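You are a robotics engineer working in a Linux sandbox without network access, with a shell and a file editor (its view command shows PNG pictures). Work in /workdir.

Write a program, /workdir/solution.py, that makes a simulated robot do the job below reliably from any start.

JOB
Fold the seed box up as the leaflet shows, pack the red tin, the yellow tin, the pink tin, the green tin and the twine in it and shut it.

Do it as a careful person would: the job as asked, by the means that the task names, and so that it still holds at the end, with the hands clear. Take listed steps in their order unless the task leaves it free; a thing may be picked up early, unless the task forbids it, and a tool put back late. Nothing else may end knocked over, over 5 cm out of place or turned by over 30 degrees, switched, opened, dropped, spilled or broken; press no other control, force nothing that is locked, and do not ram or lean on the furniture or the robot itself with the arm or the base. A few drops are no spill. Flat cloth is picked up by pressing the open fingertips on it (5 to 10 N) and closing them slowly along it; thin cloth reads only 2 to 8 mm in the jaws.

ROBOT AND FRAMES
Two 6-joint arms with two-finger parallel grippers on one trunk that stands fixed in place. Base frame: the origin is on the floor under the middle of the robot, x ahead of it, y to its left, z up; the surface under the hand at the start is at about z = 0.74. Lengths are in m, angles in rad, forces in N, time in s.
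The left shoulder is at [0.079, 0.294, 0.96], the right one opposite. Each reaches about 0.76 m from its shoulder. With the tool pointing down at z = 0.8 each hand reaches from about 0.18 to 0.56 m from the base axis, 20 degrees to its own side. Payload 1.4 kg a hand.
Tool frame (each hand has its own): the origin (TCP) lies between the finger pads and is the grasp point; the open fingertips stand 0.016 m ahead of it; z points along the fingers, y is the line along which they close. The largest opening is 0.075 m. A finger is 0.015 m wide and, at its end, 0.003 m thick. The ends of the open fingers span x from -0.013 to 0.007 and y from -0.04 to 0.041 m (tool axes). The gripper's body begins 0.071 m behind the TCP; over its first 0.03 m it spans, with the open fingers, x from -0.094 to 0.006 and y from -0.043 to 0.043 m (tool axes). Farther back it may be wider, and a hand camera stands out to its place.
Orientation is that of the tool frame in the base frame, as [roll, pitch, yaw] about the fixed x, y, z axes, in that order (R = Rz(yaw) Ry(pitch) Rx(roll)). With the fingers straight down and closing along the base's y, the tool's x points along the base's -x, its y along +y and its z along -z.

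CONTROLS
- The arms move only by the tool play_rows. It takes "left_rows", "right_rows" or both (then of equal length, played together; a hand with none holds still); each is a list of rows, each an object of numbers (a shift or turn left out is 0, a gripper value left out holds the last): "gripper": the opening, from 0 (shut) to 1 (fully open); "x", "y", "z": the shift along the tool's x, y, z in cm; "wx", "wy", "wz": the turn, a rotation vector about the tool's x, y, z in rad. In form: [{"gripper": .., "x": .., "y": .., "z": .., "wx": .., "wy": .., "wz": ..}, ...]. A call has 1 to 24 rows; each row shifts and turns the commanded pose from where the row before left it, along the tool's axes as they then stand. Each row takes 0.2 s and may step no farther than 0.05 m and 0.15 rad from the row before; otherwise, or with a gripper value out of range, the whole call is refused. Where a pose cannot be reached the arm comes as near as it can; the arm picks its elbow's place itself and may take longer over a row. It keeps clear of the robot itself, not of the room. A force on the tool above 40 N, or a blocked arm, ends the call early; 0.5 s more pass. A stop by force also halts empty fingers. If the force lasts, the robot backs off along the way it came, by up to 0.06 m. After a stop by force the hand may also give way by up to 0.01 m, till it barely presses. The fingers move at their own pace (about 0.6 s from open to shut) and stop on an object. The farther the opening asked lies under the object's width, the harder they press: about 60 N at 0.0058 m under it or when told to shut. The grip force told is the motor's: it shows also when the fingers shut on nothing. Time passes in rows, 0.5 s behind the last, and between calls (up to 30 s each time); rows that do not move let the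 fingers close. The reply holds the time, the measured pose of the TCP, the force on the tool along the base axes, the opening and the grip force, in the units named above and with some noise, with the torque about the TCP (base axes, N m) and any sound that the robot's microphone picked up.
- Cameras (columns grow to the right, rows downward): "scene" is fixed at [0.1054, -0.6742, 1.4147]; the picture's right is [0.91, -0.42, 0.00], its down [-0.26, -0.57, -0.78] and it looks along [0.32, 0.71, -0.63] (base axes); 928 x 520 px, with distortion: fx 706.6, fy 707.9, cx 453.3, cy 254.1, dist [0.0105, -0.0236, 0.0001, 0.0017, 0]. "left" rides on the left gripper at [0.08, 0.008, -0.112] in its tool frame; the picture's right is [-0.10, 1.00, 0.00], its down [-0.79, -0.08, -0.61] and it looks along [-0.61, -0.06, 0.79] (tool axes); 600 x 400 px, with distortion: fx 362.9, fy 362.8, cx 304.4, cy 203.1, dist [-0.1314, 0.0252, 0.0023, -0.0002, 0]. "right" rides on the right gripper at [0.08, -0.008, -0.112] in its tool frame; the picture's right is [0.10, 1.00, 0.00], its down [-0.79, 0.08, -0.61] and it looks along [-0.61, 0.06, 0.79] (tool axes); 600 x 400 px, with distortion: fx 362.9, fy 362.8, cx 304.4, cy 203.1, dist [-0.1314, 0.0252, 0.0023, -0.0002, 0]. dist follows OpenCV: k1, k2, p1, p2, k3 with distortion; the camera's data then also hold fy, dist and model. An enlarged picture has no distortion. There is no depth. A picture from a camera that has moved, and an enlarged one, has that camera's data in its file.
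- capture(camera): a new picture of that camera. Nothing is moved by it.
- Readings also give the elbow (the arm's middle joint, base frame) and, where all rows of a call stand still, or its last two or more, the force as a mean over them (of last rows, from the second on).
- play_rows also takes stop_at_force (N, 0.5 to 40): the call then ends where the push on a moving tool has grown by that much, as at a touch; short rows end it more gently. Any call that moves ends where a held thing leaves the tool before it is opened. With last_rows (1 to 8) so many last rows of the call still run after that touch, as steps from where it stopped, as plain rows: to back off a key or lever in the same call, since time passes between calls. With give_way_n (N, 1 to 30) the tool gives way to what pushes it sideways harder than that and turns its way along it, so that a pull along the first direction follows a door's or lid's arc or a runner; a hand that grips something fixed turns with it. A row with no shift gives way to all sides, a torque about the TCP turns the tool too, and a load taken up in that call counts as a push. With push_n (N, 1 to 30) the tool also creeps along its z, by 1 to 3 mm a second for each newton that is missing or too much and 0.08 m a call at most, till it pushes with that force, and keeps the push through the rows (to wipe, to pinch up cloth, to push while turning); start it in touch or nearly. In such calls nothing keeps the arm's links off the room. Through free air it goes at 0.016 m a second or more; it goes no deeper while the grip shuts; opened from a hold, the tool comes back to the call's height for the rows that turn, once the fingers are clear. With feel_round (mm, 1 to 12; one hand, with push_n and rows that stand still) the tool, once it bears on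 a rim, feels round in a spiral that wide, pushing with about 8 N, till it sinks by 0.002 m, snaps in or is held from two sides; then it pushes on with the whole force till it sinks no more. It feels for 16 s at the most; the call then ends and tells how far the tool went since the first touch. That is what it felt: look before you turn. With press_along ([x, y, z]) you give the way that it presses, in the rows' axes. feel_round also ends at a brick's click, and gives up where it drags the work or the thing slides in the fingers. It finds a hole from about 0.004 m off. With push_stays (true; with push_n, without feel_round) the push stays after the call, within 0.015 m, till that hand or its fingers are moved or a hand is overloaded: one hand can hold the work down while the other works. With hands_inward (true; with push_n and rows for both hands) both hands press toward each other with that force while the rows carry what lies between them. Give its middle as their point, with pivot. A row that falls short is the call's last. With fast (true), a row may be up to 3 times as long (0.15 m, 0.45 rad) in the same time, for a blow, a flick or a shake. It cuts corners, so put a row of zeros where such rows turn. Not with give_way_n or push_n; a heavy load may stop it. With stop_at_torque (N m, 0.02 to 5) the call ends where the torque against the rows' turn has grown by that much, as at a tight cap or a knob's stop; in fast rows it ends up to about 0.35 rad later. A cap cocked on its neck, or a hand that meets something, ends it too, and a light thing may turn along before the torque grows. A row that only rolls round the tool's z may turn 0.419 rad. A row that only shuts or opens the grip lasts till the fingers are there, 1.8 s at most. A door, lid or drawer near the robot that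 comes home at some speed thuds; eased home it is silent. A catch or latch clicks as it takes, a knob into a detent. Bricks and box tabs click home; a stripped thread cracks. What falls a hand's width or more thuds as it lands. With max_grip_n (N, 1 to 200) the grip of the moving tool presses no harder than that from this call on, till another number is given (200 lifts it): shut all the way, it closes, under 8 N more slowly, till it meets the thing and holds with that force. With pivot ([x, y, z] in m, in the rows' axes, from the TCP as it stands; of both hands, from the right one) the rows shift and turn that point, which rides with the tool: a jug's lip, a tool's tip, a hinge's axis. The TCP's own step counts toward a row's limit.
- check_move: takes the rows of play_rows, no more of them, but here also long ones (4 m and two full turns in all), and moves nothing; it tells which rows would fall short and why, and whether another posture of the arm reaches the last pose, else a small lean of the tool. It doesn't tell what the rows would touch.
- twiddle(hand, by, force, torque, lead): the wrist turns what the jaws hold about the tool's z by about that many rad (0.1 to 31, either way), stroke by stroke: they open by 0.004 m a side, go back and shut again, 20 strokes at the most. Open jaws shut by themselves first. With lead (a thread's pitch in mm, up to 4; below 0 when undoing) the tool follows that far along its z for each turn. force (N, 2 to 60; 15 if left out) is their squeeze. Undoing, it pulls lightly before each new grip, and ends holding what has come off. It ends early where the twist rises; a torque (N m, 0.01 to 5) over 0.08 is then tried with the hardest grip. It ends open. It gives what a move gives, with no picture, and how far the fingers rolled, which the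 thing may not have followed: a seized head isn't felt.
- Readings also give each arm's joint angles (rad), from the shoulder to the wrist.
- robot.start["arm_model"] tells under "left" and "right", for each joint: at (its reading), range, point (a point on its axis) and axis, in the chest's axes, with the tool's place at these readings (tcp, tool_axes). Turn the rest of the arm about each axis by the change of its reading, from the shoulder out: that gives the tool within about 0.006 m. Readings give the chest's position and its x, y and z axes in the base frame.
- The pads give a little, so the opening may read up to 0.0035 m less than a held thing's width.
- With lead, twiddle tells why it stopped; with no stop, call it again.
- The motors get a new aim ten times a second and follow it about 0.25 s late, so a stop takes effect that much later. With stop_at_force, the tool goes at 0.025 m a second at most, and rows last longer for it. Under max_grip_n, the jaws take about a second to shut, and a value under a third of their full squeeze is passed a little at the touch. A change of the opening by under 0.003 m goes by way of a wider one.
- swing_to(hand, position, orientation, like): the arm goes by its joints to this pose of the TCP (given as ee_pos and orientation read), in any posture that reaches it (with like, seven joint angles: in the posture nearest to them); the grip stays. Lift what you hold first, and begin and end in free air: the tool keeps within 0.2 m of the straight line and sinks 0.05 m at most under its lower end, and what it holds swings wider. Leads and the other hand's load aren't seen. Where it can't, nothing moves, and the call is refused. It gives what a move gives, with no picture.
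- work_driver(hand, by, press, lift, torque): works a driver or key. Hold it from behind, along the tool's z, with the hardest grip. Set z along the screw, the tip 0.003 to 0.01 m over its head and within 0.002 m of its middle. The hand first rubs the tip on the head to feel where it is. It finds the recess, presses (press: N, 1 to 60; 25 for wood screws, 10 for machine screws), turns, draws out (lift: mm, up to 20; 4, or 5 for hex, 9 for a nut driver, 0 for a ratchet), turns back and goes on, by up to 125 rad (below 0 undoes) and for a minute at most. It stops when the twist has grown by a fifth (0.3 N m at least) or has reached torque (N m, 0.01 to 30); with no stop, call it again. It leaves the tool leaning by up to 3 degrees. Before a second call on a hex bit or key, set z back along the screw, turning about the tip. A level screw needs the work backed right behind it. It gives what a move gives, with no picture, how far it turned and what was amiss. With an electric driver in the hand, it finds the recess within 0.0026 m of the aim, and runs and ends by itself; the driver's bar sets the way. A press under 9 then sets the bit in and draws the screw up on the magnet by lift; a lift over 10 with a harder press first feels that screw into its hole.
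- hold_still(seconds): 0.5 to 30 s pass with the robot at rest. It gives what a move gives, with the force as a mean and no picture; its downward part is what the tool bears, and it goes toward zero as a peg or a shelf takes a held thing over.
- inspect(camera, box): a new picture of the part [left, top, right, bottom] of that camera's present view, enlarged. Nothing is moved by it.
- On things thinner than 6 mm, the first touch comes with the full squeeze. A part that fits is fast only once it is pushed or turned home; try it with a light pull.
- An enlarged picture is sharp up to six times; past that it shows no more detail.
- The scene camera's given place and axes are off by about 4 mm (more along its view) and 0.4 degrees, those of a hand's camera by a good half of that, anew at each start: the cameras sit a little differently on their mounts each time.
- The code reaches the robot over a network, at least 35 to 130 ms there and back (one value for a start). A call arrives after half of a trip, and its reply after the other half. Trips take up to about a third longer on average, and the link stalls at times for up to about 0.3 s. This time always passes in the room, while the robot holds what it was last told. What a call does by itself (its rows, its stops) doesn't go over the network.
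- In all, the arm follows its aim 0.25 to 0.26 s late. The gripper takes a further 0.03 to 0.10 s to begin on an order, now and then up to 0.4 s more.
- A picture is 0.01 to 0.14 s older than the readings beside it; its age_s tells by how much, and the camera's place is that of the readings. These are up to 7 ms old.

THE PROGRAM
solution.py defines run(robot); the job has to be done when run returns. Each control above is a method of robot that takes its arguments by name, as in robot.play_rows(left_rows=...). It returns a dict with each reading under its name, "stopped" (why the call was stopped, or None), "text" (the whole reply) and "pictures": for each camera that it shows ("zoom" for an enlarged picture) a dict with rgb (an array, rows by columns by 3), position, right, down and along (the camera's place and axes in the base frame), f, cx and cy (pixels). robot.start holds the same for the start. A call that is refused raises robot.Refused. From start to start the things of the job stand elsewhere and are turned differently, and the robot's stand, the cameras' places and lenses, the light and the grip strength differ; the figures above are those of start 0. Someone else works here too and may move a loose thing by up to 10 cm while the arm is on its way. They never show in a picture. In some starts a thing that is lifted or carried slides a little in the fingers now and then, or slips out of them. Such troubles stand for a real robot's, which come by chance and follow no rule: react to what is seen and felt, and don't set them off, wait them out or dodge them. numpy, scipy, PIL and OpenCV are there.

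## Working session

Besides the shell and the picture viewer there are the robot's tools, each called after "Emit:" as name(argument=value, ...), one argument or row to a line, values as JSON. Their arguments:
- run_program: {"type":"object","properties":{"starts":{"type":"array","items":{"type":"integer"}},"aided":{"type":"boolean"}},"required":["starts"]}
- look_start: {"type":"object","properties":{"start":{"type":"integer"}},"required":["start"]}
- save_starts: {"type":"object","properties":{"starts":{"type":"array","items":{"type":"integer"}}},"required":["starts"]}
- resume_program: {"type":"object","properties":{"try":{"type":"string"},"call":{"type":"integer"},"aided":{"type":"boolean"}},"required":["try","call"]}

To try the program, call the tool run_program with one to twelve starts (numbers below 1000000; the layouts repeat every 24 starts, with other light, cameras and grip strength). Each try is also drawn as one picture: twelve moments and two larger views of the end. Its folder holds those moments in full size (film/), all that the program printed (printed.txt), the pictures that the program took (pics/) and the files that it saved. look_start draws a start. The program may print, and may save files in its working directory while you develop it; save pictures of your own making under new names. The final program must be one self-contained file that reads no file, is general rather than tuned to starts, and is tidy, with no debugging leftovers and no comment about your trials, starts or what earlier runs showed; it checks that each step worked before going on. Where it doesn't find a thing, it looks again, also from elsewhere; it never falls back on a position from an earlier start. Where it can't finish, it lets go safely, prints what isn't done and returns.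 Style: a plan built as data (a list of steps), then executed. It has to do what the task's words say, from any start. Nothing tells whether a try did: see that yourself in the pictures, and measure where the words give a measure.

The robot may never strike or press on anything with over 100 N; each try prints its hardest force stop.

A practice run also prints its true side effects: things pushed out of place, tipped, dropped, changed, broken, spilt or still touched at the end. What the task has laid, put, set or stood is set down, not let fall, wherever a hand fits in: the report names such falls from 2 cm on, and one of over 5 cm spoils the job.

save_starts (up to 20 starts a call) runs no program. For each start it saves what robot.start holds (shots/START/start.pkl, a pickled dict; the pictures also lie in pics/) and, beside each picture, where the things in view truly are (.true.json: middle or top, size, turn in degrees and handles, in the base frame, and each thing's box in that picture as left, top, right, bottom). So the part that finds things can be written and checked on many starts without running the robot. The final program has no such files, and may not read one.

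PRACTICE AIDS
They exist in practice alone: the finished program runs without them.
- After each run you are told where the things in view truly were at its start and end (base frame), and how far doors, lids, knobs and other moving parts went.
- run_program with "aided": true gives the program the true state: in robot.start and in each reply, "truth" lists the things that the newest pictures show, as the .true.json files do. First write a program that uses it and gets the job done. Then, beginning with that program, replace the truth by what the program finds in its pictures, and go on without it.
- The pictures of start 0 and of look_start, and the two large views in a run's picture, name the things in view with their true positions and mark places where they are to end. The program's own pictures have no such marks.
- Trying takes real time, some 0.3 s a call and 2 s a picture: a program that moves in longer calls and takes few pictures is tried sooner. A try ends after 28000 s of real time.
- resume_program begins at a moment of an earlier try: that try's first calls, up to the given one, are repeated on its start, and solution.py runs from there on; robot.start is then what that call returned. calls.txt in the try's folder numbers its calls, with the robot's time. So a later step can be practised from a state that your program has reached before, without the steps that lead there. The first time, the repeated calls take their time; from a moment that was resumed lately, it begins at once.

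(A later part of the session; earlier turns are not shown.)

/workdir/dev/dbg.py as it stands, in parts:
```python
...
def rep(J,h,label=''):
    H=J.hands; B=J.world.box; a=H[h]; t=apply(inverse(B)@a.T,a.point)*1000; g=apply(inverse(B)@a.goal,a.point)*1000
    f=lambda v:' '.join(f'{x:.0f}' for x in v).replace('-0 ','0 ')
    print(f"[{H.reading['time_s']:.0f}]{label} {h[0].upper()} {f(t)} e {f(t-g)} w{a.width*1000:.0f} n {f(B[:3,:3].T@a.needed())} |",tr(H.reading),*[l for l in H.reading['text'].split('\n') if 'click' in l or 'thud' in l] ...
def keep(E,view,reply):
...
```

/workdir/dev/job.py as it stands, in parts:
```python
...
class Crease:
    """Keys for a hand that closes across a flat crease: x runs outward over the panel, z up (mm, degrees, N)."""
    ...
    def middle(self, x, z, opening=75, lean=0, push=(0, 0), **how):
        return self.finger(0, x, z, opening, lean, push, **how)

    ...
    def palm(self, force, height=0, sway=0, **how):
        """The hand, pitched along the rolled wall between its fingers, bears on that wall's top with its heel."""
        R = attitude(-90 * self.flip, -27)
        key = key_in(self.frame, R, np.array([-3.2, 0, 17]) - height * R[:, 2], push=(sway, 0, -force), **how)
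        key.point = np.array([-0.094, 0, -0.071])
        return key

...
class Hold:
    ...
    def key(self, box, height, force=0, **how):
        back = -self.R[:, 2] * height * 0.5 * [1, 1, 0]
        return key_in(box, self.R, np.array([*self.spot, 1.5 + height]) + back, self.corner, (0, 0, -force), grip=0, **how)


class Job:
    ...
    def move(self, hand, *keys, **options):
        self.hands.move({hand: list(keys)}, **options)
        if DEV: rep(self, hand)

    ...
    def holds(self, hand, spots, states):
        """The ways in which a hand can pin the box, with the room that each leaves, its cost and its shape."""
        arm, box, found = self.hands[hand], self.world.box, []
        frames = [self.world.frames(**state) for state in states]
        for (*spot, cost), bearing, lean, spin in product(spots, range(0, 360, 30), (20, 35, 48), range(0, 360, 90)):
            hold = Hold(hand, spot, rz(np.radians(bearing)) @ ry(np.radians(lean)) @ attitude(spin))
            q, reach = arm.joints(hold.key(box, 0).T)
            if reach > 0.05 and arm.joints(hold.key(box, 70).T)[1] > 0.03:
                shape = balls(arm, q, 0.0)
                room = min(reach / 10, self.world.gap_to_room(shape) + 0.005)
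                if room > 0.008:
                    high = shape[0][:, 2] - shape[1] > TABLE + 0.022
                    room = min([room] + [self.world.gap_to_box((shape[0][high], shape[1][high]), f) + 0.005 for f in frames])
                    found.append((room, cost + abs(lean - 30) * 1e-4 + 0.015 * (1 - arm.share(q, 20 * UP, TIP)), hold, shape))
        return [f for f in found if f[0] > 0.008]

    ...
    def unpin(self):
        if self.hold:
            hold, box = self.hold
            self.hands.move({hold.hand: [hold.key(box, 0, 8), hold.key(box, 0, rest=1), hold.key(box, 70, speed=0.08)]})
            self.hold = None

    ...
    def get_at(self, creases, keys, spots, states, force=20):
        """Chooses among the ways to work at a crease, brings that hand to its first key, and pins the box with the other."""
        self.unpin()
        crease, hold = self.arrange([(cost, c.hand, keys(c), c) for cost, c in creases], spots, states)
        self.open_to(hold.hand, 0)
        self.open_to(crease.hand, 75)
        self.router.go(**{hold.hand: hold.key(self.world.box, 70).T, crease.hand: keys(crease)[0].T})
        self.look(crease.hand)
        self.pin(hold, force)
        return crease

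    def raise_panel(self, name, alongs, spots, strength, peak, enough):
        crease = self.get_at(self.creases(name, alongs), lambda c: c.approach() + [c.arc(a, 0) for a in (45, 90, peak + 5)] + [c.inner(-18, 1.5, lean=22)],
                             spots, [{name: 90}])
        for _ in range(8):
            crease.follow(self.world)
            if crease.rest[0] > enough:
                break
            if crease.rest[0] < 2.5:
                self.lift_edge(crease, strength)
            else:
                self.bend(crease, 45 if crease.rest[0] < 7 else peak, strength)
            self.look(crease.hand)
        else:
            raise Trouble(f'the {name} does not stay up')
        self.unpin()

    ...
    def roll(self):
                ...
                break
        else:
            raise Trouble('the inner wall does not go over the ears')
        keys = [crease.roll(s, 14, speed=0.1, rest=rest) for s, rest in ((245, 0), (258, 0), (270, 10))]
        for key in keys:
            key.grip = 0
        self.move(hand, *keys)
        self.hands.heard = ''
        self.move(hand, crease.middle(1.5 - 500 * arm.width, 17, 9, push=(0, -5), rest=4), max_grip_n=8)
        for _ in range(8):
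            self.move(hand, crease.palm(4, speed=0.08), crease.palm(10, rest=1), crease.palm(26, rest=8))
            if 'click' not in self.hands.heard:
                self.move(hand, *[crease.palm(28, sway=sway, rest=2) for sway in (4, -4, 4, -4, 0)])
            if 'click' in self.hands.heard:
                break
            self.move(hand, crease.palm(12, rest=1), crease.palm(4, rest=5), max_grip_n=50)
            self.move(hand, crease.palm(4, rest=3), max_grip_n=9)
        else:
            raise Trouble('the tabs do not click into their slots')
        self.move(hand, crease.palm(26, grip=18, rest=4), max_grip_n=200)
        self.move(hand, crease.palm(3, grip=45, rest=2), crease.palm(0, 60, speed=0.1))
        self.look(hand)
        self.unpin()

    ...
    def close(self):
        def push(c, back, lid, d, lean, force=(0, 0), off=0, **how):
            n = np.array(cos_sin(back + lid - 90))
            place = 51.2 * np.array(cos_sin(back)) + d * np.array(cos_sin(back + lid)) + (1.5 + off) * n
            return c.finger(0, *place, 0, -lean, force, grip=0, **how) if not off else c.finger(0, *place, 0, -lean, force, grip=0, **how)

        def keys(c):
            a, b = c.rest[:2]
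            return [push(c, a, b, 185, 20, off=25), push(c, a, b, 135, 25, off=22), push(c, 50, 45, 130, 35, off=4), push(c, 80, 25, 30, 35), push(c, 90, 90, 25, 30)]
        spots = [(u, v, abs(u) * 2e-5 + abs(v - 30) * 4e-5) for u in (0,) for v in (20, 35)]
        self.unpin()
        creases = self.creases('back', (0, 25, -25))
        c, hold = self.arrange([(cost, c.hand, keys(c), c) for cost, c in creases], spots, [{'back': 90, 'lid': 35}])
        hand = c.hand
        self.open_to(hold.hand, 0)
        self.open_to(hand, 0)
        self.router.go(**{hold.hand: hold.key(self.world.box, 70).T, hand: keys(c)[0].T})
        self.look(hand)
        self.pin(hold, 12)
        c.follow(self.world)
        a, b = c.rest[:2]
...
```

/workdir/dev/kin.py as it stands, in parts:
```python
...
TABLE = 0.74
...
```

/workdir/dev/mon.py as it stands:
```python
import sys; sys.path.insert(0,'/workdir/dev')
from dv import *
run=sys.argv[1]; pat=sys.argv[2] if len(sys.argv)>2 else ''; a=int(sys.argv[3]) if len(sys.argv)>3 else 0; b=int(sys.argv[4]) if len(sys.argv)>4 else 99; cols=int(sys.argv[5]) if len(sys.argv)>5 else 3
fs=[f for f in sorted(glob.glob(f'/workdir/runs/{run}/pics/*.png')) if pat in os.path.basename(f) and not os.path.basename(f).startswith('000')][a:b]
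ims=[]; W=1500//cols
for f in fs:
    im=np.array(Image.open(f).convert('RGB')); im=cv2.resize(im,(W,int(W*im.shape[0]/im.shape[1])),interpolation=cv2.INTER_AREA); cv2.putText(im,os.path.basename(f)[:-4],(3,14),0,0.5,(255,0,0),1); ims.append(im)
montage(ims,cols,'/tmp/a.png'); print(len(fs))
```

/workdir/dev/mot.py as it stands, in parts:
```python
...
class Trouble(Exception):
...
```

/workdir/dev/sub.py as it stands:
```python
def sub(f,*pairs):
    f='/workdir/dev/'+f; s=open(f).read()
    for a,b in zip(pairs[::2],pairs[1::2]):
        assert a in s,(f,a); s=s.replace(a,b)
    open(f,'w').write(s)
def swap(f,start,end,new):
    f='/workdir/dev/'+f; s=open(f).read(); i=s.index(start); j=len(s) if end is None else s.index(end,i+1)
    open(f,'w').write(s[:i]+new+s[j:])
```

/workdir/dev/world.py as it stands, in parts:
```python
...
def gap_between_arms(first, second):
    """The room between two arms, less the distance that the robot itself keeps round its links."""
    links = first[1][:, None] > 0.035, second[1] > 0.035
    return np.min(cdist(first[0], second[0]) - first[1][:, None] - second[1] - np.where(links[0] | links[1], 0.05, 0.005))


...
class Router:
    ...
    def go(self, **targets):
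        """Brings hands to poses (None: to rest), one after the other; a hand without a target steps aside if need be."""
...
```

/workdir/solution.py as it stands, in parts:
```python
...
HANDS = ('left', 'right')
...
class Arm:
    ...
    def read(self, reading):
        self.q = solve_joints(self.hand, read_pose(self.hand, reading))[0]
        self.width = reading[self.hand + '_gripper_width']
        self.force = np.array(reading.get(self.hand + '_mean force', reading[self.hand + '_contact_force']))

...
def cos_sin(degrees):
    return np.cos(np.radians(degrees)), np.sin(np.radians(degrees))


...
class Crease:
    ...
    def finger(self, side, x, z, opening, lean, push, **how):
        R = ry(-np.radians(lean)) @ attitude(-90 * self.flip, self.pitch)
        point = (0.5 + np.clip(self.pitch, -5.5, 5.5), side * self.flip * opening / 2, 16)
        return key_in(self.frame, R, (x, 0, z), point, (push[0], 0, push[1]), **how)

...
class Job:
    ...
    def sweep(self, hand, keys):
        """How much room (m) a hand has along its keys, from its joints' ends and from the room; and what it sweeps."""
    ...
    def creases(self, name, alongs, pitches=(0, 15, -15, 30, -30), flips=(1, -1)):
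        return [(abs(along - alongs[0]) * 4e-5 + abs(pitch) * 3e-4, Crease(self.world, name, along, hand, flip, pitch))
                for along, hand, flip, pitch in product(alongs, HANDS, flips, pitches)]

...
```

```bash
cd /workdir/dev; cat > /tmp/e.py <<'EOF'
import sys; sys.path.insert(0,'/workdir/dev')
from sub import *
swap('job.py',"        for _ in range(8):\n            self.move(hand, crease.palm(4, speed","        else:\n            raise Trouble('the tabs",'''        self.move(hand, crease.palm(4, speed=0.08))
        for _ in range(8):
            opening = 1000 * arm.width + 1.5
            self.move(hand, crease.palm(10, grip=opening, rest=2), crease.palm(26, rest=8), max_grip_n=200)
            if 'click' not in self.hands.heard:
                self.move(hand, *[crease.palm(28, sway=sway, rest=2) for sway in (4, -4, 4, -4, 0)])
            if 'click' in self.hands.heard:
                break
            self.move(hand, crease.palm(28, grip=max(opening, 16), rest=8))
            self.move(hand, crease.palm(12, rest=1), crease.palm(5, grip=0, rest=6), max_grip_n=35)
''')
sub('dbg.py',"w{a.width*1000:.0f} n","w{a.width*1000:.1f}/{H.reading[h+'_finger_force']:.0f} n")
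EOF
python3 /tmp/e.py; ./mk d1
```

```text
(no output)
```

Emit:
resume_program(
  try="043_start5",
  call=333,
  aided=true,
)

```text
start 5: the program ran to its end; ended at 619 s after 19 calls; force stops 1, the hardest at 40 N; side effects: swap box front is still touched; swap box inner is still touched; picture: runs/044_start5/film.png
truly, at the start (base frame, m): seed box middle [0.358, 0.067, 0.741], turned 172.0 degrees; red tin middle [0.574, -0.141, 0.755], turned 143.0 degrees; seed box inside top [0.357, 0.065, 0.743], turned 172.0 degrees; yellow tin middle [0.582, -0.076, 0.755], turned 160.0 degrees; pink tin middle [0.59, -0.01, 0.755], turned 177.0 degrees; green tin middle [0.598, 0.055, 0.755], turned -166.0 degrees; twine middle [0.606, 0.121, 0.756], turned 83.0 degrees; seed box front wall middle [0.371, 0.168, 0.741], turned to -0.0 degrees (shut 90.0, open 0.0); seed box wall top middle [0.375, 0.197, 0.741], turned to -0.0 degrees (shut 90.0, open 0.0); seed box inner wall middle [0.379, 0.225, 0.741], turned to -0.0 degrees (shut 90.0, open 0.0); seed box right front ear middle [0.25, 0.185, 0.741], turned to -0.0 degrees (shut 90.0, open 0.0); red sock middle [0.314, -0.519, 0.767]; seed box left front ear middle [0.492, 0.153, 0.741], turned to -0.0 degrees (shut 90.0, open 0.0); seed box right side middle [0.237, 0.083, 0.741], turned to 0.0 degrees (shut 90.0, open 0.0); dark wooden tray middle [0.378, -0.515, 0.76], turned -90.0 degrees; seed box left side middle [0.479, 0.051, 0.741], turned to 0.0 degrees (shut 90.0, open 0.0)
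truly, at the end (base frame, m): seed box middle [0.37, 0.092, 0.742], turned 177.0 degrees; red tin middle [0.574, -0.141, 0.755], turned 143.0 degrees; seed box inside top [0.37, 0.09, 0.743], turned 177.0 degrees; yellow tin middle [0.582, -0.076, 0.755], turned 160.0 degrees; pink tin middle [0.59, -0.01, 0.755], turned 177.0 degrees; green tin middle [0.598, 0.055, 0.755], turned -166.0 degrees; twine middle [0.606, 0.121, 0.756], turned 83.0 degrees; seed box right front ear middle [0.305, 0.169, 0.769], turned to 89.5 degrees (shut 90.0, open 0.0); seed box back wall middle [0.365, -0.01, 0.741], turned to 0.1 degrees (shut 90.0, open 0.0); seed box wall top middle [0.374, 0.167, 0.795], turned to 49.9 degrees (shut 90.0, open 0.0); seed box inner wall middle [0.373, 0.153, 0.775], turned to 104.7 degrees (shut 90.0, open 0.0); seed box front wall middle [0.374, 0.169, 0.767], turned to 88.8 degrees (shut 90.0, open 0.0); seed box left back ear middle [0.436, 0.015, 0.769], turned to 89.7 degrees (shut 90.0, open 0.0); seed box right back ear middle [0.297, 0.022, 0.769], turned to 89.6 degrees (shut 90.0, open 0.0); seed box right side middle [0.272, 0.097, 0.767], turned to 86.8 degrees (shut 90.0, open 0.0); seed box left side middle [0.468, 0.087, 0.767], turned to 86.8 degrees (shut 90.0, open 0.0)
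truly, parts that move: seed box front wall turns from 90 (shut) to 0 (open) degrees: -0 at the start, -0.1 to 93.9 on the way, 88.8 at the end; seed box wall top turns from 90 (shut) to 0 (open) degrees: -0 at the start, -1 to 60.4 on the way, 49.9 at the end; seed box inner wall turns from 90 (shut) to 0 (open) degrees: -0 at the start, -0.6 to 123.8 on the way, 104.7 at the end; seed box right front ear turns from 90 (shut) to 0 (open) degrees: -0 at the start, -0 to 151.3 on the way, 89.5 at the end; seed box left front ear turns from 90 (shut) to 0 (open) degrees: -0 at the start, -0 to 152.2 on the way, 90.2 at the end; seed box right side turns from 90 (shut) to 0 (open) degrees: 0 at the start, 0 to 87.9 on the way, 86.8 at the end; seed box left side turns from 90 (shut) to 0 (open) degrees: 0 at the start, 0 to 87.9 on the way, 86.8 at the end; seed box right back ear turns from 90 (shut) to 0 (open) degrees: 78.1 at the start, 77.9 to 151.8 on the way, 89.6 at the end
```

```bash
cd /workdir; N=140 dev/lg 044 5 | grep -v -E "^\[.*\| [FN]W=[0-9]+$" | cut -c1-130
```

```text
## 5
resume /workdir/runs/043_start5/ck_13_588.8.pkl 588.3
== 13 roll
arrange 0.0152 {'name': 'front', 'along': -55, 'hand': 'left', 'flip': 1, 'pitch': 0, 'overlap': 12, 'length': 107.4} [0, -50] [ 0
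look box 368 87 1 NBE=90 inner=35 FBE=90 NFE=90 front=50 NS=78
[600] R 1 -53 1 e 1 -3 -1 w0.0/39 n 0 1 -11 | FS=78
[604] L -59 45 70 e -4 0 -6 w64.6/0 n 0 0 0 | NFE=99 top=8 inner=60 front=92
[605] L -59 43 59 e -4 5 -7 w64.9/1 n 0 0 -4 | top=11 inner=75
[606] L -59 44 56 e -4 -1 7 w55.5/1 n 1 -2 -12 | inner=80
[607] L -59 45 53 e -4 -2 8 w51.7/2 n 1 -2 -18 | inner=83 NS=79
[608] L -59 45 51 e -4 -3 9 w49.4/3 n 1 -2 -25 | inner=87 FS=80
[610] L -60 45 48 e -5 -4 8 w47.6/2 n 1 -1 -24 | NFE=97 inner=93 NS=81
[611] L -58 43 29 e -3 -7 -7 w44.8/4 n 1 5 -12 | box 368 88 0 NFE=90 inner=112 front=90 top=16 NS=83 FS=83
[615] L -57 69 17 e -2 0 5 w8.2/50 n 0 -4 -18 | box 368 89 0 inner=124 front=91 top=55 NS=87 FS=87
[616] L -57 75 18 e -2 1 1 w9.3/10 n 0 0 -5 | inner=121 top=58
[618] L 66 74 63 e -2 1 11 w9.2/10 n 1 0 -10 | box 370 90 0 tilt 4 back=1 inner=119 top=60
TROUBLE stopped in row 2 (left hand): the force on the tool passed its limit at 40 N (the readings are from after the stop); the c
```

```bash
cd /workdir/dev; cat > /tmp/e.py <<'EOF'
import sys; sys.path.insert(0,'/workdir/dev')
from sub import *
swap('job.py',"        self.move(hand, crease.middle(1.5 - 500 * arm.width","        else:\n            raise Trouble('the tabs",'''        opening = 1000 * arm.width + 2.5
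        self.move(hand, crease.middle(1.5 - opening / 2, 17, opening, push=(0, -4), rest=1))
        self.move(hand, crease.middle(1.5 - opening / 2, 17, opening, push=(0, -4), grip=opening, rest=3))
        for _ in range(8):
            self.move(hand, crease.palm(4, speed=0.05, rest=1), crease.palm(10, rest=1), crease.palm(18, rest=1), crease.palm(26, rest=8))
            if 'click' not in self.hands.heard:
                self.move(hand, *[crease.palm(28, sway=sway, rest=2) for sway in (4, -4, 4, -4, 0)])
            if 'click' in self.hands.heard:
                break
            self.move(hand, crease.palm(28, grip=max(opening, 16), rest=8))
            self.move(hand, crease.palm(12, rest=1), crease.palm(7, grip=0, rest=6), max_grip_n=35)
            opening = 1000 * arm.width + 2.3
            self.move(hand, crease.palm(7, grip=opening, rest=2))
''')
EOF
python3 /tmp/e.py; ./mk d1
```

```text
(no output)
```

Emit:
resume_program(
  try="043_start5",
  call=333,
  aided=true,
)

```text
start 5: the program ran to its end; ended at 728 s after 58 calls; force stops 0; side effects: swap box is still touched; swap box front is still touched; swap box inner is still touched; swap box roll is still touched; picture: runs/045_start5/film.png
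truly, at the start (base frame, m): seed box middle [0.358, 0.067, 0.741], turned 172.0 degrees; red tin middle [0.574, -0.141, 0.755], turned 143.0 degrees; seed box inside top [0.357, 0.065, 0.743], turned 172.0 degrees; yellow tin middle [0.582, -0.076, 0.755], turned 160.0 degrees; pink tin middle [0.59, -0.01, 0.755], turned 177.0 degrees; green tin middle [0.598, 0.055, 0.755], turned -166.0 degrees; twine middle [0.606, 0.121, 0.756], turned 83.0 degrees; seed box front wall middle [0.371, 0.168, 0.741], turned to -0.0 degrees (shut 90.0, open 0.0); seed box wall top middle [0.375, 0.197, 0.741], turned to -0.0 degrees (shut 90.0, open 0.0); seed box inner wall middle [0.379, 0.225, 0.741], turned to -0.0 degrees (shut 90.0, open 0.0); seed box right front ear middle [0.25, 0.185, 0.741], turned to -0.0 degrees (shut 90.0, open 0.0); red sock middle [0.314, -0.519, 0.767]; seed box left front ear middle [0.492, 0.153, 0.741], turned to -0.0 degrees (shut 90.0, open 0.0); seed box right side middle [0.237, 0.083, 0.741], turned to 0.0 degrees (shut 90.0, open 0.0); dark wooden tray middle [0.378, -0.515, 0.76], turned -90.0 degrees; seed box left side middle [0.479, 0.051, 0.741], turned to 0.0 degrees (shut 90.0, open 0.0)
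truly, at the end (base frame, m): seed box middle [0.372, 0.089, 0.741], turned -180.0 degrees; red tin middle [0.574, -0.141, 0.755], turned 143.0 degrees; seed box inside top [0.372, 0.088, 0.743], turned -180.0 degrees; yellow tin middle [0.582, -0.076, 0.755], turned 160.0 degrees; pink tin middle [0.59, -0.01, 0.755], turned 177.0 degrees; green tin middle [0.598, 0.055, 0.755], turned -166.0 degrees; twine middle [0.606, 0.121, 0.756], turned 83.0 degrees; seed box right front ear middle [0.304, 0.163, 0.768], turned to 89.7 degrees (shut 90.0, open 0.0); seed box back wall middle [0.372, -0.013, 0.741], turned to 0.1 degrees (shut 90.0, open 0.0); seed box wall top middle [0.372, 0.163, 0.794], turned to 65.0 degrees (shut 90.0, open 0.0); seed box inner wall middle [0.372, 0.158, 0.77], turned to 110.4 degrees (shut 90.0, open 0.0); seed box front wall middle [0.372, 0.166, 0.767], turned to 89.8 degrees (shut 90.0, open 0.0); seed box right back ear middle [0.303, 0.016, 0.768], turned to 89.4 degrees (shut 90.0, open 0.0); seed box left back ear middle [0.441, 0.016, 0.768], turned to 89.7 degrees (shut 90.0, open 0.0); seed box right side middle [0.275, 0.089, 0.767], turned to 88.1 degrees (shut 90.0, open 0.0); seed box left side middle [0.469, 0.089, 0.767], turned to 88.1 degrees (shut 90.0, open 0.0)
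truly, parts that move: seed box front wall turns from 90 (shut) to 0 (open) degrees: -0 at the start, -0 to 92.3 on the way, 89.8 at the end; seed box wall top turns from 90 (shut) to 0 (open) degrees: -0 at the start, -0 to 70.4 on the way, 65 at the end; seed box inner wall turns from 90 (shut) to 0 (open) degrees: -0 at the start, -0 to 122.7 on the way, 110.4 at the end; seed box right front ear turns from 90 (shut) to 0 (open) degrees: -0 at the start, -0 to 100 on the way, 89.7 at the end; seed box left front ear turns from 90 (shut) to 0 (open) degrees: -0 at the start, -0 to 90.2 on the way, 90.2 at the end; seed box right side turns from 90 (shut) to 0 (open) degrees: 0 at the start, 0 to 88.3 on the way, 88.1 at the end; seed box left side turns from 90 (shut) to 0 (open) degrees: 0 at the start, 0 to 88.3 on the way, 88.1 at the end; seed box right back ear turns from 90 (shut) to 0 (open) degrees: 89.8 at the start, 89.4 to 89.8 on the way, 89.4 at the end
```

```bash
cd /workdir; A=1 N=40 dev/lg 045 5 | sed -n '13,32p' | cut -c1-130;  F="== 14" N=140 dev/lg 045 5 | grep -v -E "^\[.*\| [FN]W=[0-9]+$" | cut -c1-130
```

```text
[610] L -60 45 48 e -5 -3 9 w47.5/2 n 1 -2 -25 | NFE=98 inner=93 NS=81
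[612] L -59 44 29 e -4 -6 -6 w45.6/3 n 1 4 -12 | NFE=90 inner=112 top=16 front=90 NS=83 FS=83
[616] L -57 69 18 e -2 0 6 w8.1/51 n 0 -4 -18 | box 368 88 0 inner=123 top=56 NS=88 FS=88
[616] L -57 74 19 e -2 1 2 w8.1/51 n 0 0 -5 | box 368 88 1
[618] L -56 73 18 e -1 0 1 w11.5/8 n 0 0 -5 | box 369 88 0 top=52
[623] L 63 73 55 e -6 0 3 w11.4/5 n 2 0 -28 | box 371 88 0 top=69 inner=107
[626] L 62 73 53 e -6 0 1 w11.3/4 n 2 0 -29 | 
[629] L 62 76 52 e -7 2 0 w15.7/0 n 2 0 -29 | 
[631] L 65 72 59 e -3 -1 8 w8.8/37 n 2 0 -11 | inner=110
[633] L 64 72 62 e -4 -1 10 w11.4/4 n 2 0 -12 | box 371 89 0 top=64
[637] L 63 73 55 e -6 0 4 w11.5/4 n 2 0 -28 | top=70 inner=105
[640] L 62 74 53 e -6 0 2 w11.4/4 n 2 0 -29 | 
[643] L 61 75 53 e -7 1 1 w15.3/0 n 2 0 -29 | 
[645] L 65 73 59 e -4 -1 7 w8.4/38 n 1 0 -11 | inner=111
[647] L 64 72 62 e -4 -1 10 w11.4/4 n 2 0 -12 | top=64
[650] L 62 73 55 e -6 -1 3 w11.4/5 n 2 0 -28 | top=70 inner=105
[654] L 62 74 53 e -6 1 1 w11.3/5 n 2 0 -29 | 
[656] L 62 75 54 e -6 1 2 w15.4/0 n 2 0 -30 | 
[659] L 65 72 59 e -4 -1 8 w8.4/37 n 2 0 -11 | inner=111
[660] L 64 72 61 e -4 -1 10 w11.1/3 n 2 0 -12 | top=67 inner=109
## 5
```

```bash
cd /workdir/dev; cat > /tmp/e.py <<'EOF'
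import sys; sys.path.insert(0,'/workdir/dev')
from sub import *
swap('job.py',"        for _ in range(8):\n            self.move(hand, crease.palm(4, speed","        else:\n            raise Trouble('the tabs",'''        self.move(hand, crease.palm(4, speed=0.05, rest=1), crease.palm(10, rest=1), crease.palm(18, rest=1), crease.palm(26, rest=4))
        for squeeze in (35, 11, 8, 6, 0) * 6:
            if 'click' in self.hands.heard:
                break
            if squeeze:
                self.move(hand, crease.palm(27, grip=0, rest=7), max_grip_n=squeeze)
            else:
                self.move(hand, *[crease.palm(27, sway=sway, grip=14, rest=2) for sway in (4, -4, 4, -4, 0)])
''')
sub('job.py',"self.move(hand, crease.palm(26, grip=18, rest=4), max_grip_n=200)\n        self.move(hand, crease.palm(3, grip=45, rest=2), crease.palm(0, 60, speed=0.1))",
"self.move(hand, crease.palm(26, grip=18, rest=4), max_grip_n=12)\n        self.move(hand, crease.palm(3, grip=45, rest=2), crease.palm(0, 60, speed=0.1), max_grip_n=200)")
EOF
python3 /tmp/e.py; ./mk d1
```

```text
(no output)
```

Emit:
resume_program(
  try="043_start5",
  call=333,
  aided=true,
)

```text
start 5: the program ran to its end; ended at 900 s after 191 calls; force stops 0; side effects: none; picture: runs/046_start5/film.png
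truly, at the start (base frame, m): seed box middle [0.358, 0.067, 0.741], turned 172.0 degrees; red tin middle [0.574, -0.141, 0.755], turned 143.0 degrees; seed box inside top [0.357, 0.065, 0.743], turned 172.0 degrees; yellow tin middle [0.582, -0.076, 0.755], turned 160.0 degrees; pink tin middle [0.59, -0.01, 0.755], turned 177.0 degrees; green tin middle [0.598, 0.055, 0.755], turned -166.0 degrees; twine middle [0.606, 0.121, 0.756], turned 83.0 degrees; seed box front wall middle [0.371, 0.168, 0.741], turned to -0.0 degrees (shut 90.0, open 0.0); seed box wall top middle [0.375, 0.197, 0.741], turned to -0.0 degrees (shut 90.0, open 0.0); seed box inner wall middle [0.379, 0.225, 0.741], turned to -0.0 degrees (shut 90.0, open 0.0); seed box right front ear middle [0.25, 0.185, 0.741], turned to -0.0 degrees (shut 90.0, open 0.0); red sock middle [0.314, -0.519, 0.767]; seed box left front ear middle [0.492, 0.153, 0.741], turned to -0.0 degrees (shut 90.0, open 0.0); seed box right side middle [0.237, 0.083, 0.741], turned to 0.0 degrees (shut 90.0, open 0.0); dark wooden tray middle [0.378, -0.515, 0.76], turned -90.0 degrees; seed box left side middle [0.479, 0.051, 0.741], turned to 0.0 degrees (shut 90.0, open 0.0)
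truly, at the end (base frame, m): seed box middle [0.372, 0.088, 0.741], turned -179.0 degrees; red tin middle [0.574, -0.141, 0.755], turned 143.0 degrees; seed box inside top [0.372, 0.086, 0.743], turned -179.0 degrees; yellow tin middle [0.582, -0.076, 0.755], turned 160.0 degrees; pink tin middle [0.59, -0.01, 0.755], turned 177.0 degrees; green tin middle [0.598, 0.055, 0.755], turned -166.0 degrees; twine middle [0.606, 0.121, 0.756], turned 83.0 degrees; seed box lid flap middle [0.375, -0.173, 0.789], turned to 102.7 degrees (shut 90.0, open 0.0); seed box lid middle [0.374, -0.11, 0.758], turned to 4.7 degrees (shut 90.0, open 0.0); seed box left lid wing middle [0.462, -0.109, 0.777], turned to 102.5 degrees (shut 90.0, open 0.0); seed box right back ear middle [0.304, 0.013, 0.767], turned to 89.5 degrees (shut 90.0, open 0.0); seed box back wall middle [0.373, -0.014, 0.744], turned to 4.9 degrees (shut 90.0, open 0.0); seed box right lid wing middle [0.284, -0.111, 0.777], turned to 96.6 degrees (shut 90.0, open 0.0); seed box left back ear middle [0.441, 0.015, 0.767], turned to 89.6 degrees (shut 90.0, open 0.0); seed box right side middle [0.275, 0.087, 0.767], turned to 89.1 degrees (shut 90.0, open 0.0); hand towel middle [0.39, -0.316, 0.76]
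truly, parts that move: seed box front wall turns from 90 (shut) to 0 (open) degrees: -0 at the start, -0 to 92.6 on the way, 89.4 at the end; seed box wall top turns from 90 (shut) to 0 (open) degrees: -0 at the start, -0 to 88.3 on the way, 87.9 at the end; seed box inner wall turns from 90 (shut) to 0 (open) degrees: -0 at the start, -0 to 122.8 on the way, 91.2 at the end; seed box right front ear turns from 90 (shut) to 0 (open) degrees: -0 at the start, -0 to 101.2 on the way, 89.6 at the end; seed box left front ear turns from 90 (shut) to 0 (open) degrees: -0 at the start, -0 to 90.2 on the way, 89.6 at the end; seed box right side turns from 90 (shut) to 0 (open) degrees: 0 at the start, 0 to 89.2 on the way, 89.1 at the end; seed box left side turns from 90 (shut) to 0 (open) degrees: 0 at the start, 0 to 89.1 on the way, 89.1 at the end; seed box right back ear turns from 90 (shut) to 0 (open) degrees: 89.8 at the start, 89.5 to 89.8 on the way, 89.5 at the end
```

```bash
cd /workdir; A=1 N=40 dev/lg 046 5 | sed -n '13,32p' | cut -c1-130;  F="== 14" N=140 dev/lg 046 5 | grep -v -E "^\[.*\| [FN]W=[0-9]+$" | cut -c1-130
```

```text
[610] L -60 46 49 e -5 -3 10 w47.9/2 n 1 -2 -26 | inner=90
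[611] L -60 47 39 e -5 -2 2 w46.0/4 n 1 0 -20 | NFE=90 top=12 inner=108 front=90 NS=83 FS=82
[614] L -57 64 23 e -2 -5 11 w17.3/51 n 0 -4 -22 | box 368 88 1 inner=118 top=43 NS=86 FS=86
[616] L -57 73 22 e -2 5 5 w8.4/51 n 0 -1 -8 | inner=123 front=91 top=56 NS=88 FS=88
[618] L -56 69 18 e -1 1 1 w17.9/2 n 0 0 -5 | inner=120 top=45
[622] L 60 71 56 e -8 -2 4 w19.9/6 n 2 1 -28 | box 369 88 1 top=54 inner=104 front=89
[624] L 60 70 56 e -8 -3 4 w8.9/32 n 2 1 -29 | top=59 inner=120 front=90
[626] L 59 71 55 e -9 -3 3 w9.6/14 n 3 1 -29 | inner=119
[628] L 59 71 54 e -9 -3 2 w10.2/10 n 2 1 -29 | top=73 inner=106
[630] L 59 71 53 e -9 -3 1 w10.6/7 n 2 1 -28 | top=81 inner=98 NS=89 FS=89 heard: click, click
[632] L 60 73 54 e -8 -1 2 w17.8/0 n 2 0 -27 | top=88 inner=92
[634] L 96 72 99 e 0 -1 -6 w44.7/0 n 0 0 2 | front=89 FFE=90
look 
-- call 361 t 637 cpu 1
== 14 far wing
arrange 0.0119 {'name': 'far wing', 'along': -230, 'hand': 'right', 'flip': 1, 'pitch': 0, 'overlap': 12, 'length': 42} [-20, -165
look 
[657] L -25 -165 -4 e -5 0 -6 w0.0/36 n 0 1 -18 | box 370 88 1
[662] R 144 -230 0 e 0 0 2 w74.5/0 n 0 0 -1 | 
[663] R 139 -229 -1 e 4 1 0 w74.6/1 n -7 0 -2 | 
## 5
== 14 far wing
arrange 0.0119 {'name': 'far wing', 'along': -230, 'hand': 'right', 'flip': 1, 'pitch': 0, 'overlap': 12, 'length': 42} [-20, -165
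[657] L -25 -165 -4 e -5 0 -6 w0.0/36 n 0 1 -18 | box 370 88 1
-- call 407 t 710 cpu 2
== 15 near wing
arrange 0.0086 {'name': 'near wing', 'along': -215, 'hand': 'right', 'flip': -1, 'pitch': -30, 'overlap': 12, 'length': 42} [-10, 
[732] L -11 -181 -4 e -1 4 -5 w0.0/36 n 0 0 -19 | box 370 87 1
[773] R -87 -215 27 e -5 0 -1 w75.0/0 n 5 0 -3 | box 370 88 1 NW=110
-- call 460 t 790 cpu 5
== 16 flap
arrange 0.0065 {'name': 'back', 'along': -25, 'hand': 'right', 'flip': -1, 'pitch': 30, 'overlap': 12, 'length': 237.8999999999999
look box 370 87 1
[814] R -23 -273 125 e 2 4 -2 w75.0/0 n -1 3 1 | box 370 88 1 flap=3 lid=18
[820] R -21 -317 87 e 4 2 1 w75.0/0 n -1 0 0 | flap=1 back=1
[824] R -22 -323 1 e 3 1 3 w74.9/0 n 1 0 -3 | lid=2
[829] R -22 -265 127 e 3 8 1 w75.0/0 n 0 1 -0 | flap=2 lid=20
[834] R -20 -316 91 e 5 3 5 w75.0/0 n 1 -1 -3 | flap=1 lid=6
[839] R -24 -321 10 e 1 0 2 w75.0/0 n 1 0 -3 | lid=4
[844] R -21 -180 196 e 4 -3 1 w34.9/1 n -1 1 0 | flap=4 back=40 lid=30
[846] R -22 -172 200 e 3 1 3 w1.7/55 n 0 1 -1 | flap=7 back=42
[849] R -24 -272 36 e 1 -2 0 w1.7/55 n 0 0 -2 | box 371 87 1 flap=88 lid=1
[851] R -24 -249 22 e 1 3 6 w1.6/55 n 1 -2 -5 | flap=139
[857] R -23 -262 80 e 2 -1 4 w1.6/55 n 1 0 -3 | flap=81 lid=7
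[859] R -18 -263 141 e 2 -2 3 w50.5/0 n 0 1 -1 | flap=79 back=8
-- call 500 t 862 cpu 1
== 17 crease flap
arrange 0.0071 {'name': 'flap', 'along': 25, 'hand': 'right', 'flip': -1, 'pitch': 0, 'overlap': 12, 'length': 43.5} [-30, -145] [
look box 370 87 1
[876] L -33 -139 -3 e -3 6 -4 w0.0/37 n 0 -1 -19 | box 372 87 1 tilt 7 back=6 lid=2
[882] R 27 -275 36 e 2 6 4 w75.1/0 n 0 1 -2 | flap=83
[883] R 28 -264 36 e 3 4 2 w75.1/0 n 0 1 -2 | flap=101
[884] R 28 -254 32 e 3 0 3 w75.1/0 n 0 1 -3 | flap=119
[885] R 28 -247 27 e 3 -1 4 w75.1/0 n 0 1 -4 | flap=134
[886] R 28 -241 18 e 3 1 2 w75.1/0 n 0 1 -5 | flap=151
[886] R 28 -238 7 e 3 0 1 w75.1/0 n 0 0 -5 | flap=172
[897] R 26 -271 79 e 1 -1 2 w75.1/0 n 0 0 -1 | flap=103
-- call 524 t 900 cpu 1
== 18 close
TROUBLE the hands cannot get at the box where it lies | box 372 88 1 lid=5
```

```bash
cd /workdir; cat > dev/off.py <<'EOF'
import os,sys,pickle,glob,builtins
os.makedirs('/tmp/f',exist_ok=True); os.chdir('/tmp/f')
exec(compile(open('/workdir/solution.py').read(),'solution.py','exec'),globals())
print=builtins.print
def load(pattern):
    c=pickle.load(open(sorted(glob.glob('/workdir/runs/'+pattern))[-1],'rb'))
    R=type('R',(),dict(start=c['start'],Refused=Exception)); J=Job(R)
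    for h in HANDS: vars(J.hands[h]).update(c['arms'][h])
    vars(J.world).update(c['world']); return J
EOF
cat > /tmp/t.py <<'EOF'
exec(open('/workdir/dev/off.py').read())
J=load('046_start5/ck_18*'); print(J.world.fold)
def push(c, back, lid, d, lean, force=(0, 0), off=0, **how):
    n = np.array(cos_sin(back + lid - 90))
    place = 51.2 * np.array(cos_sin(back)) + d * np.array(cos_sin(back + lid)) + (1.5 + off) * n
    return c.finger(0, *place, 0, -lean, force, grip=0, **how)
def keys(c):
    a, b = c.rest[:2]
    return [push(c, a, b, 185, 20, off=25), push(c, a, b, 135, 25, off=22), push(c, 50, 45, 130, 35, off=4), push(c, 80, 25, 30, 35), push(c, 90, 90, 25, 30)]
for cost,c in J.creases('back',(0,)):
    if c.hand=='right': print(c.flip,c.pitch,[round(J.sweep(c.hand,[k])[0]*1000) for k in keys(c)])
EOF
python3 /tmp/t.py; F="== 14" A=1 N=70 dev/lg 046 5 | grep -E "w[0-9]|==" | cut -c1-80 | sed -n '3,12p;21,32p'
```

```text
{'floor': 0.0, 'front': 89.4, 'top': 88.0, 'inner': 91.2, 'back': 5.6, 'lid': 1.5, 'flap': 102.7, 'far side': 89.1, 'far front ear': 89.6, 'far back ear': 89.6, 'far wing': 102.5, 'near side': 89.1, 'near front ear': 89.6, 'near back ear': 89.5, 'near wing': 96.6}
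1 0 [-1000, -1000, -1000, -1000, -1000]
1 15 [-1000, -1000, -1000, -1000, -1000]
1 -15 [-1000, -1000, -1000, -1000, -1000]
1 30 [-1000, -1000, -1000, -1000, -1000]
1 -30 [-1000, -1000, -1000, -1000, -1000]
-1 0 [65, 56, 73, 96, 92]
-1 15 [65, 57, 109, 103, 92]
-1 -15 [44, 36, 31, 59, 47]
-1 30 [56, 52, 89, 68, 60]
-1 -30 [14, 12, -1000, -1000, -1000]
[662] R 144 -230 0 e 0 0 2 w74.5/0 n 0 0 -1 | 
[663] R 139 -229 -1 e 4 1 0 w74.6/1 n -7 0 -2 | 
[664] R 98 -231 -2 e 1 -1 -2 w74.7/0 n -5 0 -12 | 
[666] R 96 -231 -1 e -3 -1 -1 w65.0/5 n -5 0 -13 | 
[667] R 97 -231 -2 e -5 -1 -2 w62.3/10 n -5 0 -13 | 
[669] R 67 -231 1 e -4 -1 -0 w58.6/0 n 0 0 -5 | FW=2
[671] R 145 -228 39 e -2 2 -6 w75.0/0 n -1 -1 2 | 
[674] R 147 -228 1 e 4 2 2 w74.5/0 n 0 0 -0 | 
[676] R 141 -227 -1 e 7 3 0 w75.0/1 n -7 -1 -2 | 
[678] R 126 -228 9 e -5 2 -7 w75.0/1 n -7 -1 5 | FW=16
[695] R 59 -231 22 e -10 0 -6 w74.8/1 n -2 0 -2 | FW=143
[696] R 54 -230 7 e -3 0 1 w74.6/0 n 1 0 -4 | FW=172
[706] R 90 -229 75 e -1 1 0 w74.8/0 n 0 0 -0 | FW=103
== 15 near wing
[732] L -11 -181 -4 e -1 4 -5 w0.0/36 n 0 0 -19 | box 370 87 1
[738] R -142 -215 2 e 1 0 4 w74.5/0 n 0 4 -5 | 
[739] R -139 -216 1 e -4 -1 3 w75.0/0 n 7 4 -8 | 
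[740] R -101 -217 1 e -4 -2 1 w74.2/0 n 6 4 -17 | 
[742] R -103 -217 1 e -5 -2 1 w69.4/20 n 6 4 -17 | 
[743] R -104 -217 1 e -4 -2 1 w68.3/13 n 6 3 -17 | 
[746] R -67 -214 2 e -3 1 1 w64.3/0 n 0 0 -6 | NW=5
[747] R -145 -215 44 e 2 0 -1 w75.0/0 n 0 -1 1 | 
```

```bash
cd /workdir; cat >> /tmp/t.py <<'EOF'
c=Crease(J.world,'back',0,'right',-1,0)
for st in ([{}],[{'back':90,'lid':35}],[{'back':90,'lid':25}]):
  for v in (0,20,35):
    H=J.holds('left',[(0,v,0)],st); print(st,v,len(H),[round(1000*max([gap_between_arms(h[3],J.sweep('right',[k])[1]) for h in H],default=-1)) for k in keys(c)])
EOF
python3 /tmp/t.py | tail -9
```

```text
[{}] 0 32 [277, 235, 96, 57, 34]
[{}] 20 29 [297, 255, 96, 74, 46]
[{}] 35 26 [269, 230, 79, 66, 42]
[{'back': 90, 'lid': 35}] 0 0 [-1000, -1000, -1000, -1000, -1000]
[{'back': 90, 'lid': 35}] 20 0 [-1000, -1000, -1000, -1000, -1000]
[{'back': 90, 'lid': 35}] 35 0 [-1000, -1000, -1000, -1000, -1000]
[{'back': 90, 'lid': 25}] 0 3 [275, 235, 96, 57, 34]
[{'back': 90, 'lid': 25}] 20 4 [297, 255, 96, 74, 46]
[{'back': 90, 'lid': 25}] 35 0 [-1000, -1000, -1000, -1000, -1000]
```

```bash
cd /workdir/dev; cat > /tmp/e.py <<'EOF'
import sys; sys.path.insert(0,'/workdir/dev')
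from sub import *
sub('job.py',"np.array([*self.spot, 1.5 + height]) + back, self.corner, (0, 0, -force)","np.array([*self.spot[:2], 1.5 + sum(self.spot[2:]) + height]) + back, self.corner, (0, -0.3 * force * (len(self.spot) > 2), -force)",
"high = shape[0][:, 2] - shape[1] > TABLE + 0.022","high = shape[0][:, 2] - shape[1] > TABLE + 0.022 + sum(spot[2:]) / 1000",
"spots = [(u, v, abs(u) * 2e-5 + abs(v - 30) * 4e-5) for u in (0,) for v in (20, 35)]","spots = [(u, 73.5, 51.2, abs(u) * 2e-5) for u in (0, -30, 30)]",
"[{'back': 90, 'lid': 35}])","[{'back': 90, 'lid': a} for a in (35, 55, 75)])",
"        self.unpin()\n        self.router.go(**{hold.hand: None})\n","")
EOF
python3 /tmp/e.py; ./mk d1; cat > /tmp/t.py <<'EOF'
exec(open('/workdir/dev/off.py').read())
J=load('046_start5/ck_18*')
def stop(*a,**k): raise SystemExit
J.open_to=stop
J.close()
EOF
python3 /tmp/t.py
```

```text
arrange 0.0168 {'name': 'back', 'along': 0, 'hand': 'right', 'flip': -1, 'pitch': 0, 'overlap': 12, 'length': 237.89999999999998} [0, 73.5, 51.2] [-0.  -5.7 -8.2]
```

Emit:
resume_program(
  try="046_start5",
  call=524,
  aided=true,
)

```text
start 5: the program ran to its end; ended at 957 s after 36 calls; force stops 0; side effects: swap box roll is still touched; swap box lid is still touched; picture: runs/047_start5/film.png
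truly, at the start (base frame, m): seed box middle [0.358, 0.067, 0.741], turned 172.0 degrees; red tin middle [0.574, -0.141, 0.755], turned 143.0 degrees; seed box inside top [0.357, 0.065, 0.743], turned 172.0 degrees; yellow tin middle [0.582, -0.076, 0.755], turned 160.0 degrees; pink tin middle [0.59, -0.01, 0.755], turned 177.0 degrees; green tin middle [0.598, 0.055, 0.755], turned -166.0 degrees; twine middle [0.606, 0.121, 0.756], turned 83.0 degrees; seed box front wall middle [0.371, 0.168, 0.741], turned to -0.0 degrees (shut 90.0, open 0.0); seed box wall top middle [0.375, 0.197, 0.741], turned to -0.0 degrees (shut 90.0, open 0.0); seed box inner wall middle [0.379, 0.225, 0.741], turned to -0.0 degrees (shut 90.0, open 0.0); seed box right front ear middle [0.25, 0.185, 0.741], turned to -0.0 degrees (shut 90.0, open 0.0); red sock middle [0.314, -0.519, 0.767]; seed box left front ear middle [0.492, 0.153, 0.741], turned to -0.0 degrees (shut 90.0, open 0.0); seed box right side middle [0.237, 0.083, 0.741], turned to 0.0 degrees (shut 90.0, open 0.0); dark wooden tray middle [0.378, -0.515, 0.76], turned -90.0 degrees; seed box left side middle [0.479, 0.051, 0.741], turned to 0.0 degrees (shut 90.0, open 0.0)
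truly, at the end (base frame, m): seed box middle [0.37, 0.088, 0.741], turned -179.0 degrees; red tin middle [0.574, -0.141, 0.755], turned 143.0 degrees; seed box inside top [0.37, 0.086, 0.743], turned -179.0 degrees; yellow tin middle [0.582, -0.076, 0.755], turned 160.0 degrees; pink tin middle [0.59, -0.01, 0.755], turned 177.0 degrees; green tin middle [0.598, 0.055, 0.755], turned -166.0 degrees; twine middle [0.606, 0.121, 0.756], turned 83.0 degrees; seed box wall top middle [0.369, 0.16, 0.793], turned to 87.4 degrees (shut 90.0, open 0.0); seed box lid middle [0.371, 0.036, 0.847], turned to 56.8 degrees (shut 90.0, open 0.0); seed box front wall middle [0.369, 0.164, 0.767], turned to 90.5 degrees (shut 90.0, open 0.0); seed box inner wall middle [0.369, 0.157, 0.768], turned to 91.8 degrees (shut 90.0, open 0.0); seed box lid flap middle [0.37, 0.092, 0.888], turned to 102.4 degrees (shut 90.0, open 0.0); seed box right front ear middle [0.302, 0.16, 0.767], turned to 90.0 degrees (shut 90.0, open 0.0); seed box left front ear middle [0.436, 0.162, 0.767], turned to 90.2 degrees (shut 90.0, open 0.0); seed box left lid wing middle [0.461, 0.055, 0.838], turned to 95.7 degrees (shut 90.0, open 0.0); seed box right lid wing middle [0.281, 0.052, 0.838], turned to 97.1 degrees (shut 90.0, open 0.0)
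truly, parts that move: seed box front wall turns from 90 (shut) to 0 (open) degrees: -0 at the start, -0 to 92.6 on the way, 90.5 at the end; seed box wall top turns from 90 (shut) to 0 (open) degrees: -0 at the start, -0 to 88 on the way, 87.4 at the end; seed box inner wall turns from 90 (shut) to 0 (open) degrees: -0 at the start, -0 to 122.8 on the way, 91.8 at the end; seed box right front ear turns from 90 (shut) to 0 (open) degrees: -0 at the start, -0 to 101.2 on the way, 90 at the end; seed box left front ear turns from 90 (shut) to 0 (open) degrees: -0 at the start, -0 to 90.8 on the way, 90.2 at the end; seed box right side turns from 90 (shut) to 0 (open) degrees: 0 at the start, 0 to 89.2 on the way, 89.1 at the end; seed box left side turns from 90 (shut) to 0 (open) degrees: 0 at the start, 0 to 89.1 on the way, 89.1 at the end; seed box right back ear turns from 90 (shut) to 0 (open) degrees: 89.8 at the start, 89.5 to 89.8 on the way, 89.5 at the end
```

```bash
cd /workdir; A=1 N=50 dev/lg 047 5 | cut -c1-150; python3 dev/mon.py 047_start5 "" 0 99 2
```

```text
## 5
resume /workdir/runs/046_start5/ck_18_900.4.pkl 908.8
== 18 close
arrange 0.0168 {'name': 'back', 'along': 0, 'hand': 'right', 'flip': -1, 'pitch': 0, 'overlap': 12, 'length': 237.89999999999998} [0, 73.5, 51.2] [-0.
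look box 371 88 1 flap=103 top=88 front=89 inner=92 lid=4 NFE=90 FFE=90 FW=96
[920] L -1 74 51 e -1 0 -2 w0.2/36 n 0 -3 -11 | NS=89
[921] R 0 -265 8 e 0 -1 3 w0.1/37 n 0 1 -2 | NW=97
[922] R -1 -262 23 e -1 -3 0 w0.1/37 n 0 1 -1 | lid=7
[923] R -1 -242 79 e -1 -1 -1 w0.1/37 n 0 0 0 | lid=13
[925] R -1 -207 124 e 0 -3 -4 w0.1/37 n 0 0 1 | box 371 88 1 tilt 1 front=90 lid=19 NFE=91 FFE=91
[926] R 0 -159 155 e 0 -5 -4 w0.1/38 n 0 1 1 | lid=26
[927] R 1 -102 169 e 1 -4 -3 w0.1/37 n 0 1 0 | 
[929] R 1 -93 144 e 1 2 2 w0.1/37 n 0 1 -0 | box 371 88 1 lid=23
[930] R 3 -90 119 e 3 2 4 w0.1/37 n 0 2 -1 | lid=22
[931] R 2 -83 98 e 2 5 5 w0.1/37 n 0 2 -1 | box 370 88 1 lid=20 back=78
[932] R 5 -68 91 e 5 11 13 w0.1/37 n 0 2 -2 | back=88
[934] R 4 -58 84 e 4 8 10 w0.1/37 n 0 3 -3 | lid=31 back=90 FBE=90
[935] R 4 -55 81 e 4 8 8 w0.1/37 n 0 3 -5 | lid=37
[936] R 4 -51 77 e 4 9 7 w0.1/37 n 0 2 -5 | lid=46
[938] R 4 -46 71 e 4 11 4 w0.1/38 n -1 1 -5 | lid=58
[939] R 4 -44 66 e 4 11 3 w0.1/37 n -1 1 -5 | lid=68
[940] R 4 -41 58 e 4 12 -2 w0.1/36 n -1 0 -5 | lid=82
[942] R 5 -42 51 e 5 10 -5 w0.1/37 n -1 0 -6 | lid=93
[943] R 5 -42 50 e 5 10 -3 w0.1/37 n -1 1 -9 | 
[944] R 4 -43 49 e 4 9 -4 w0.1/37 n -1 1 -14 | 
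[946] R 5 -44 47 e 5 8 -5 w0.1/37 n -1 1 -20 | 
[951] R 6 -45 55 e 6 7 2 w0.1/38 n -1 -2 1 | back=88
[952] R -2 -52 110 e -2 0 -2 w0.1/37 n 0 0 1 | lid=57
[956] R -1 -52 111 e -1 0 -2 w0.1/37 n 0 0 1 | 
-- call 560 t 957 cpu 1
4
```

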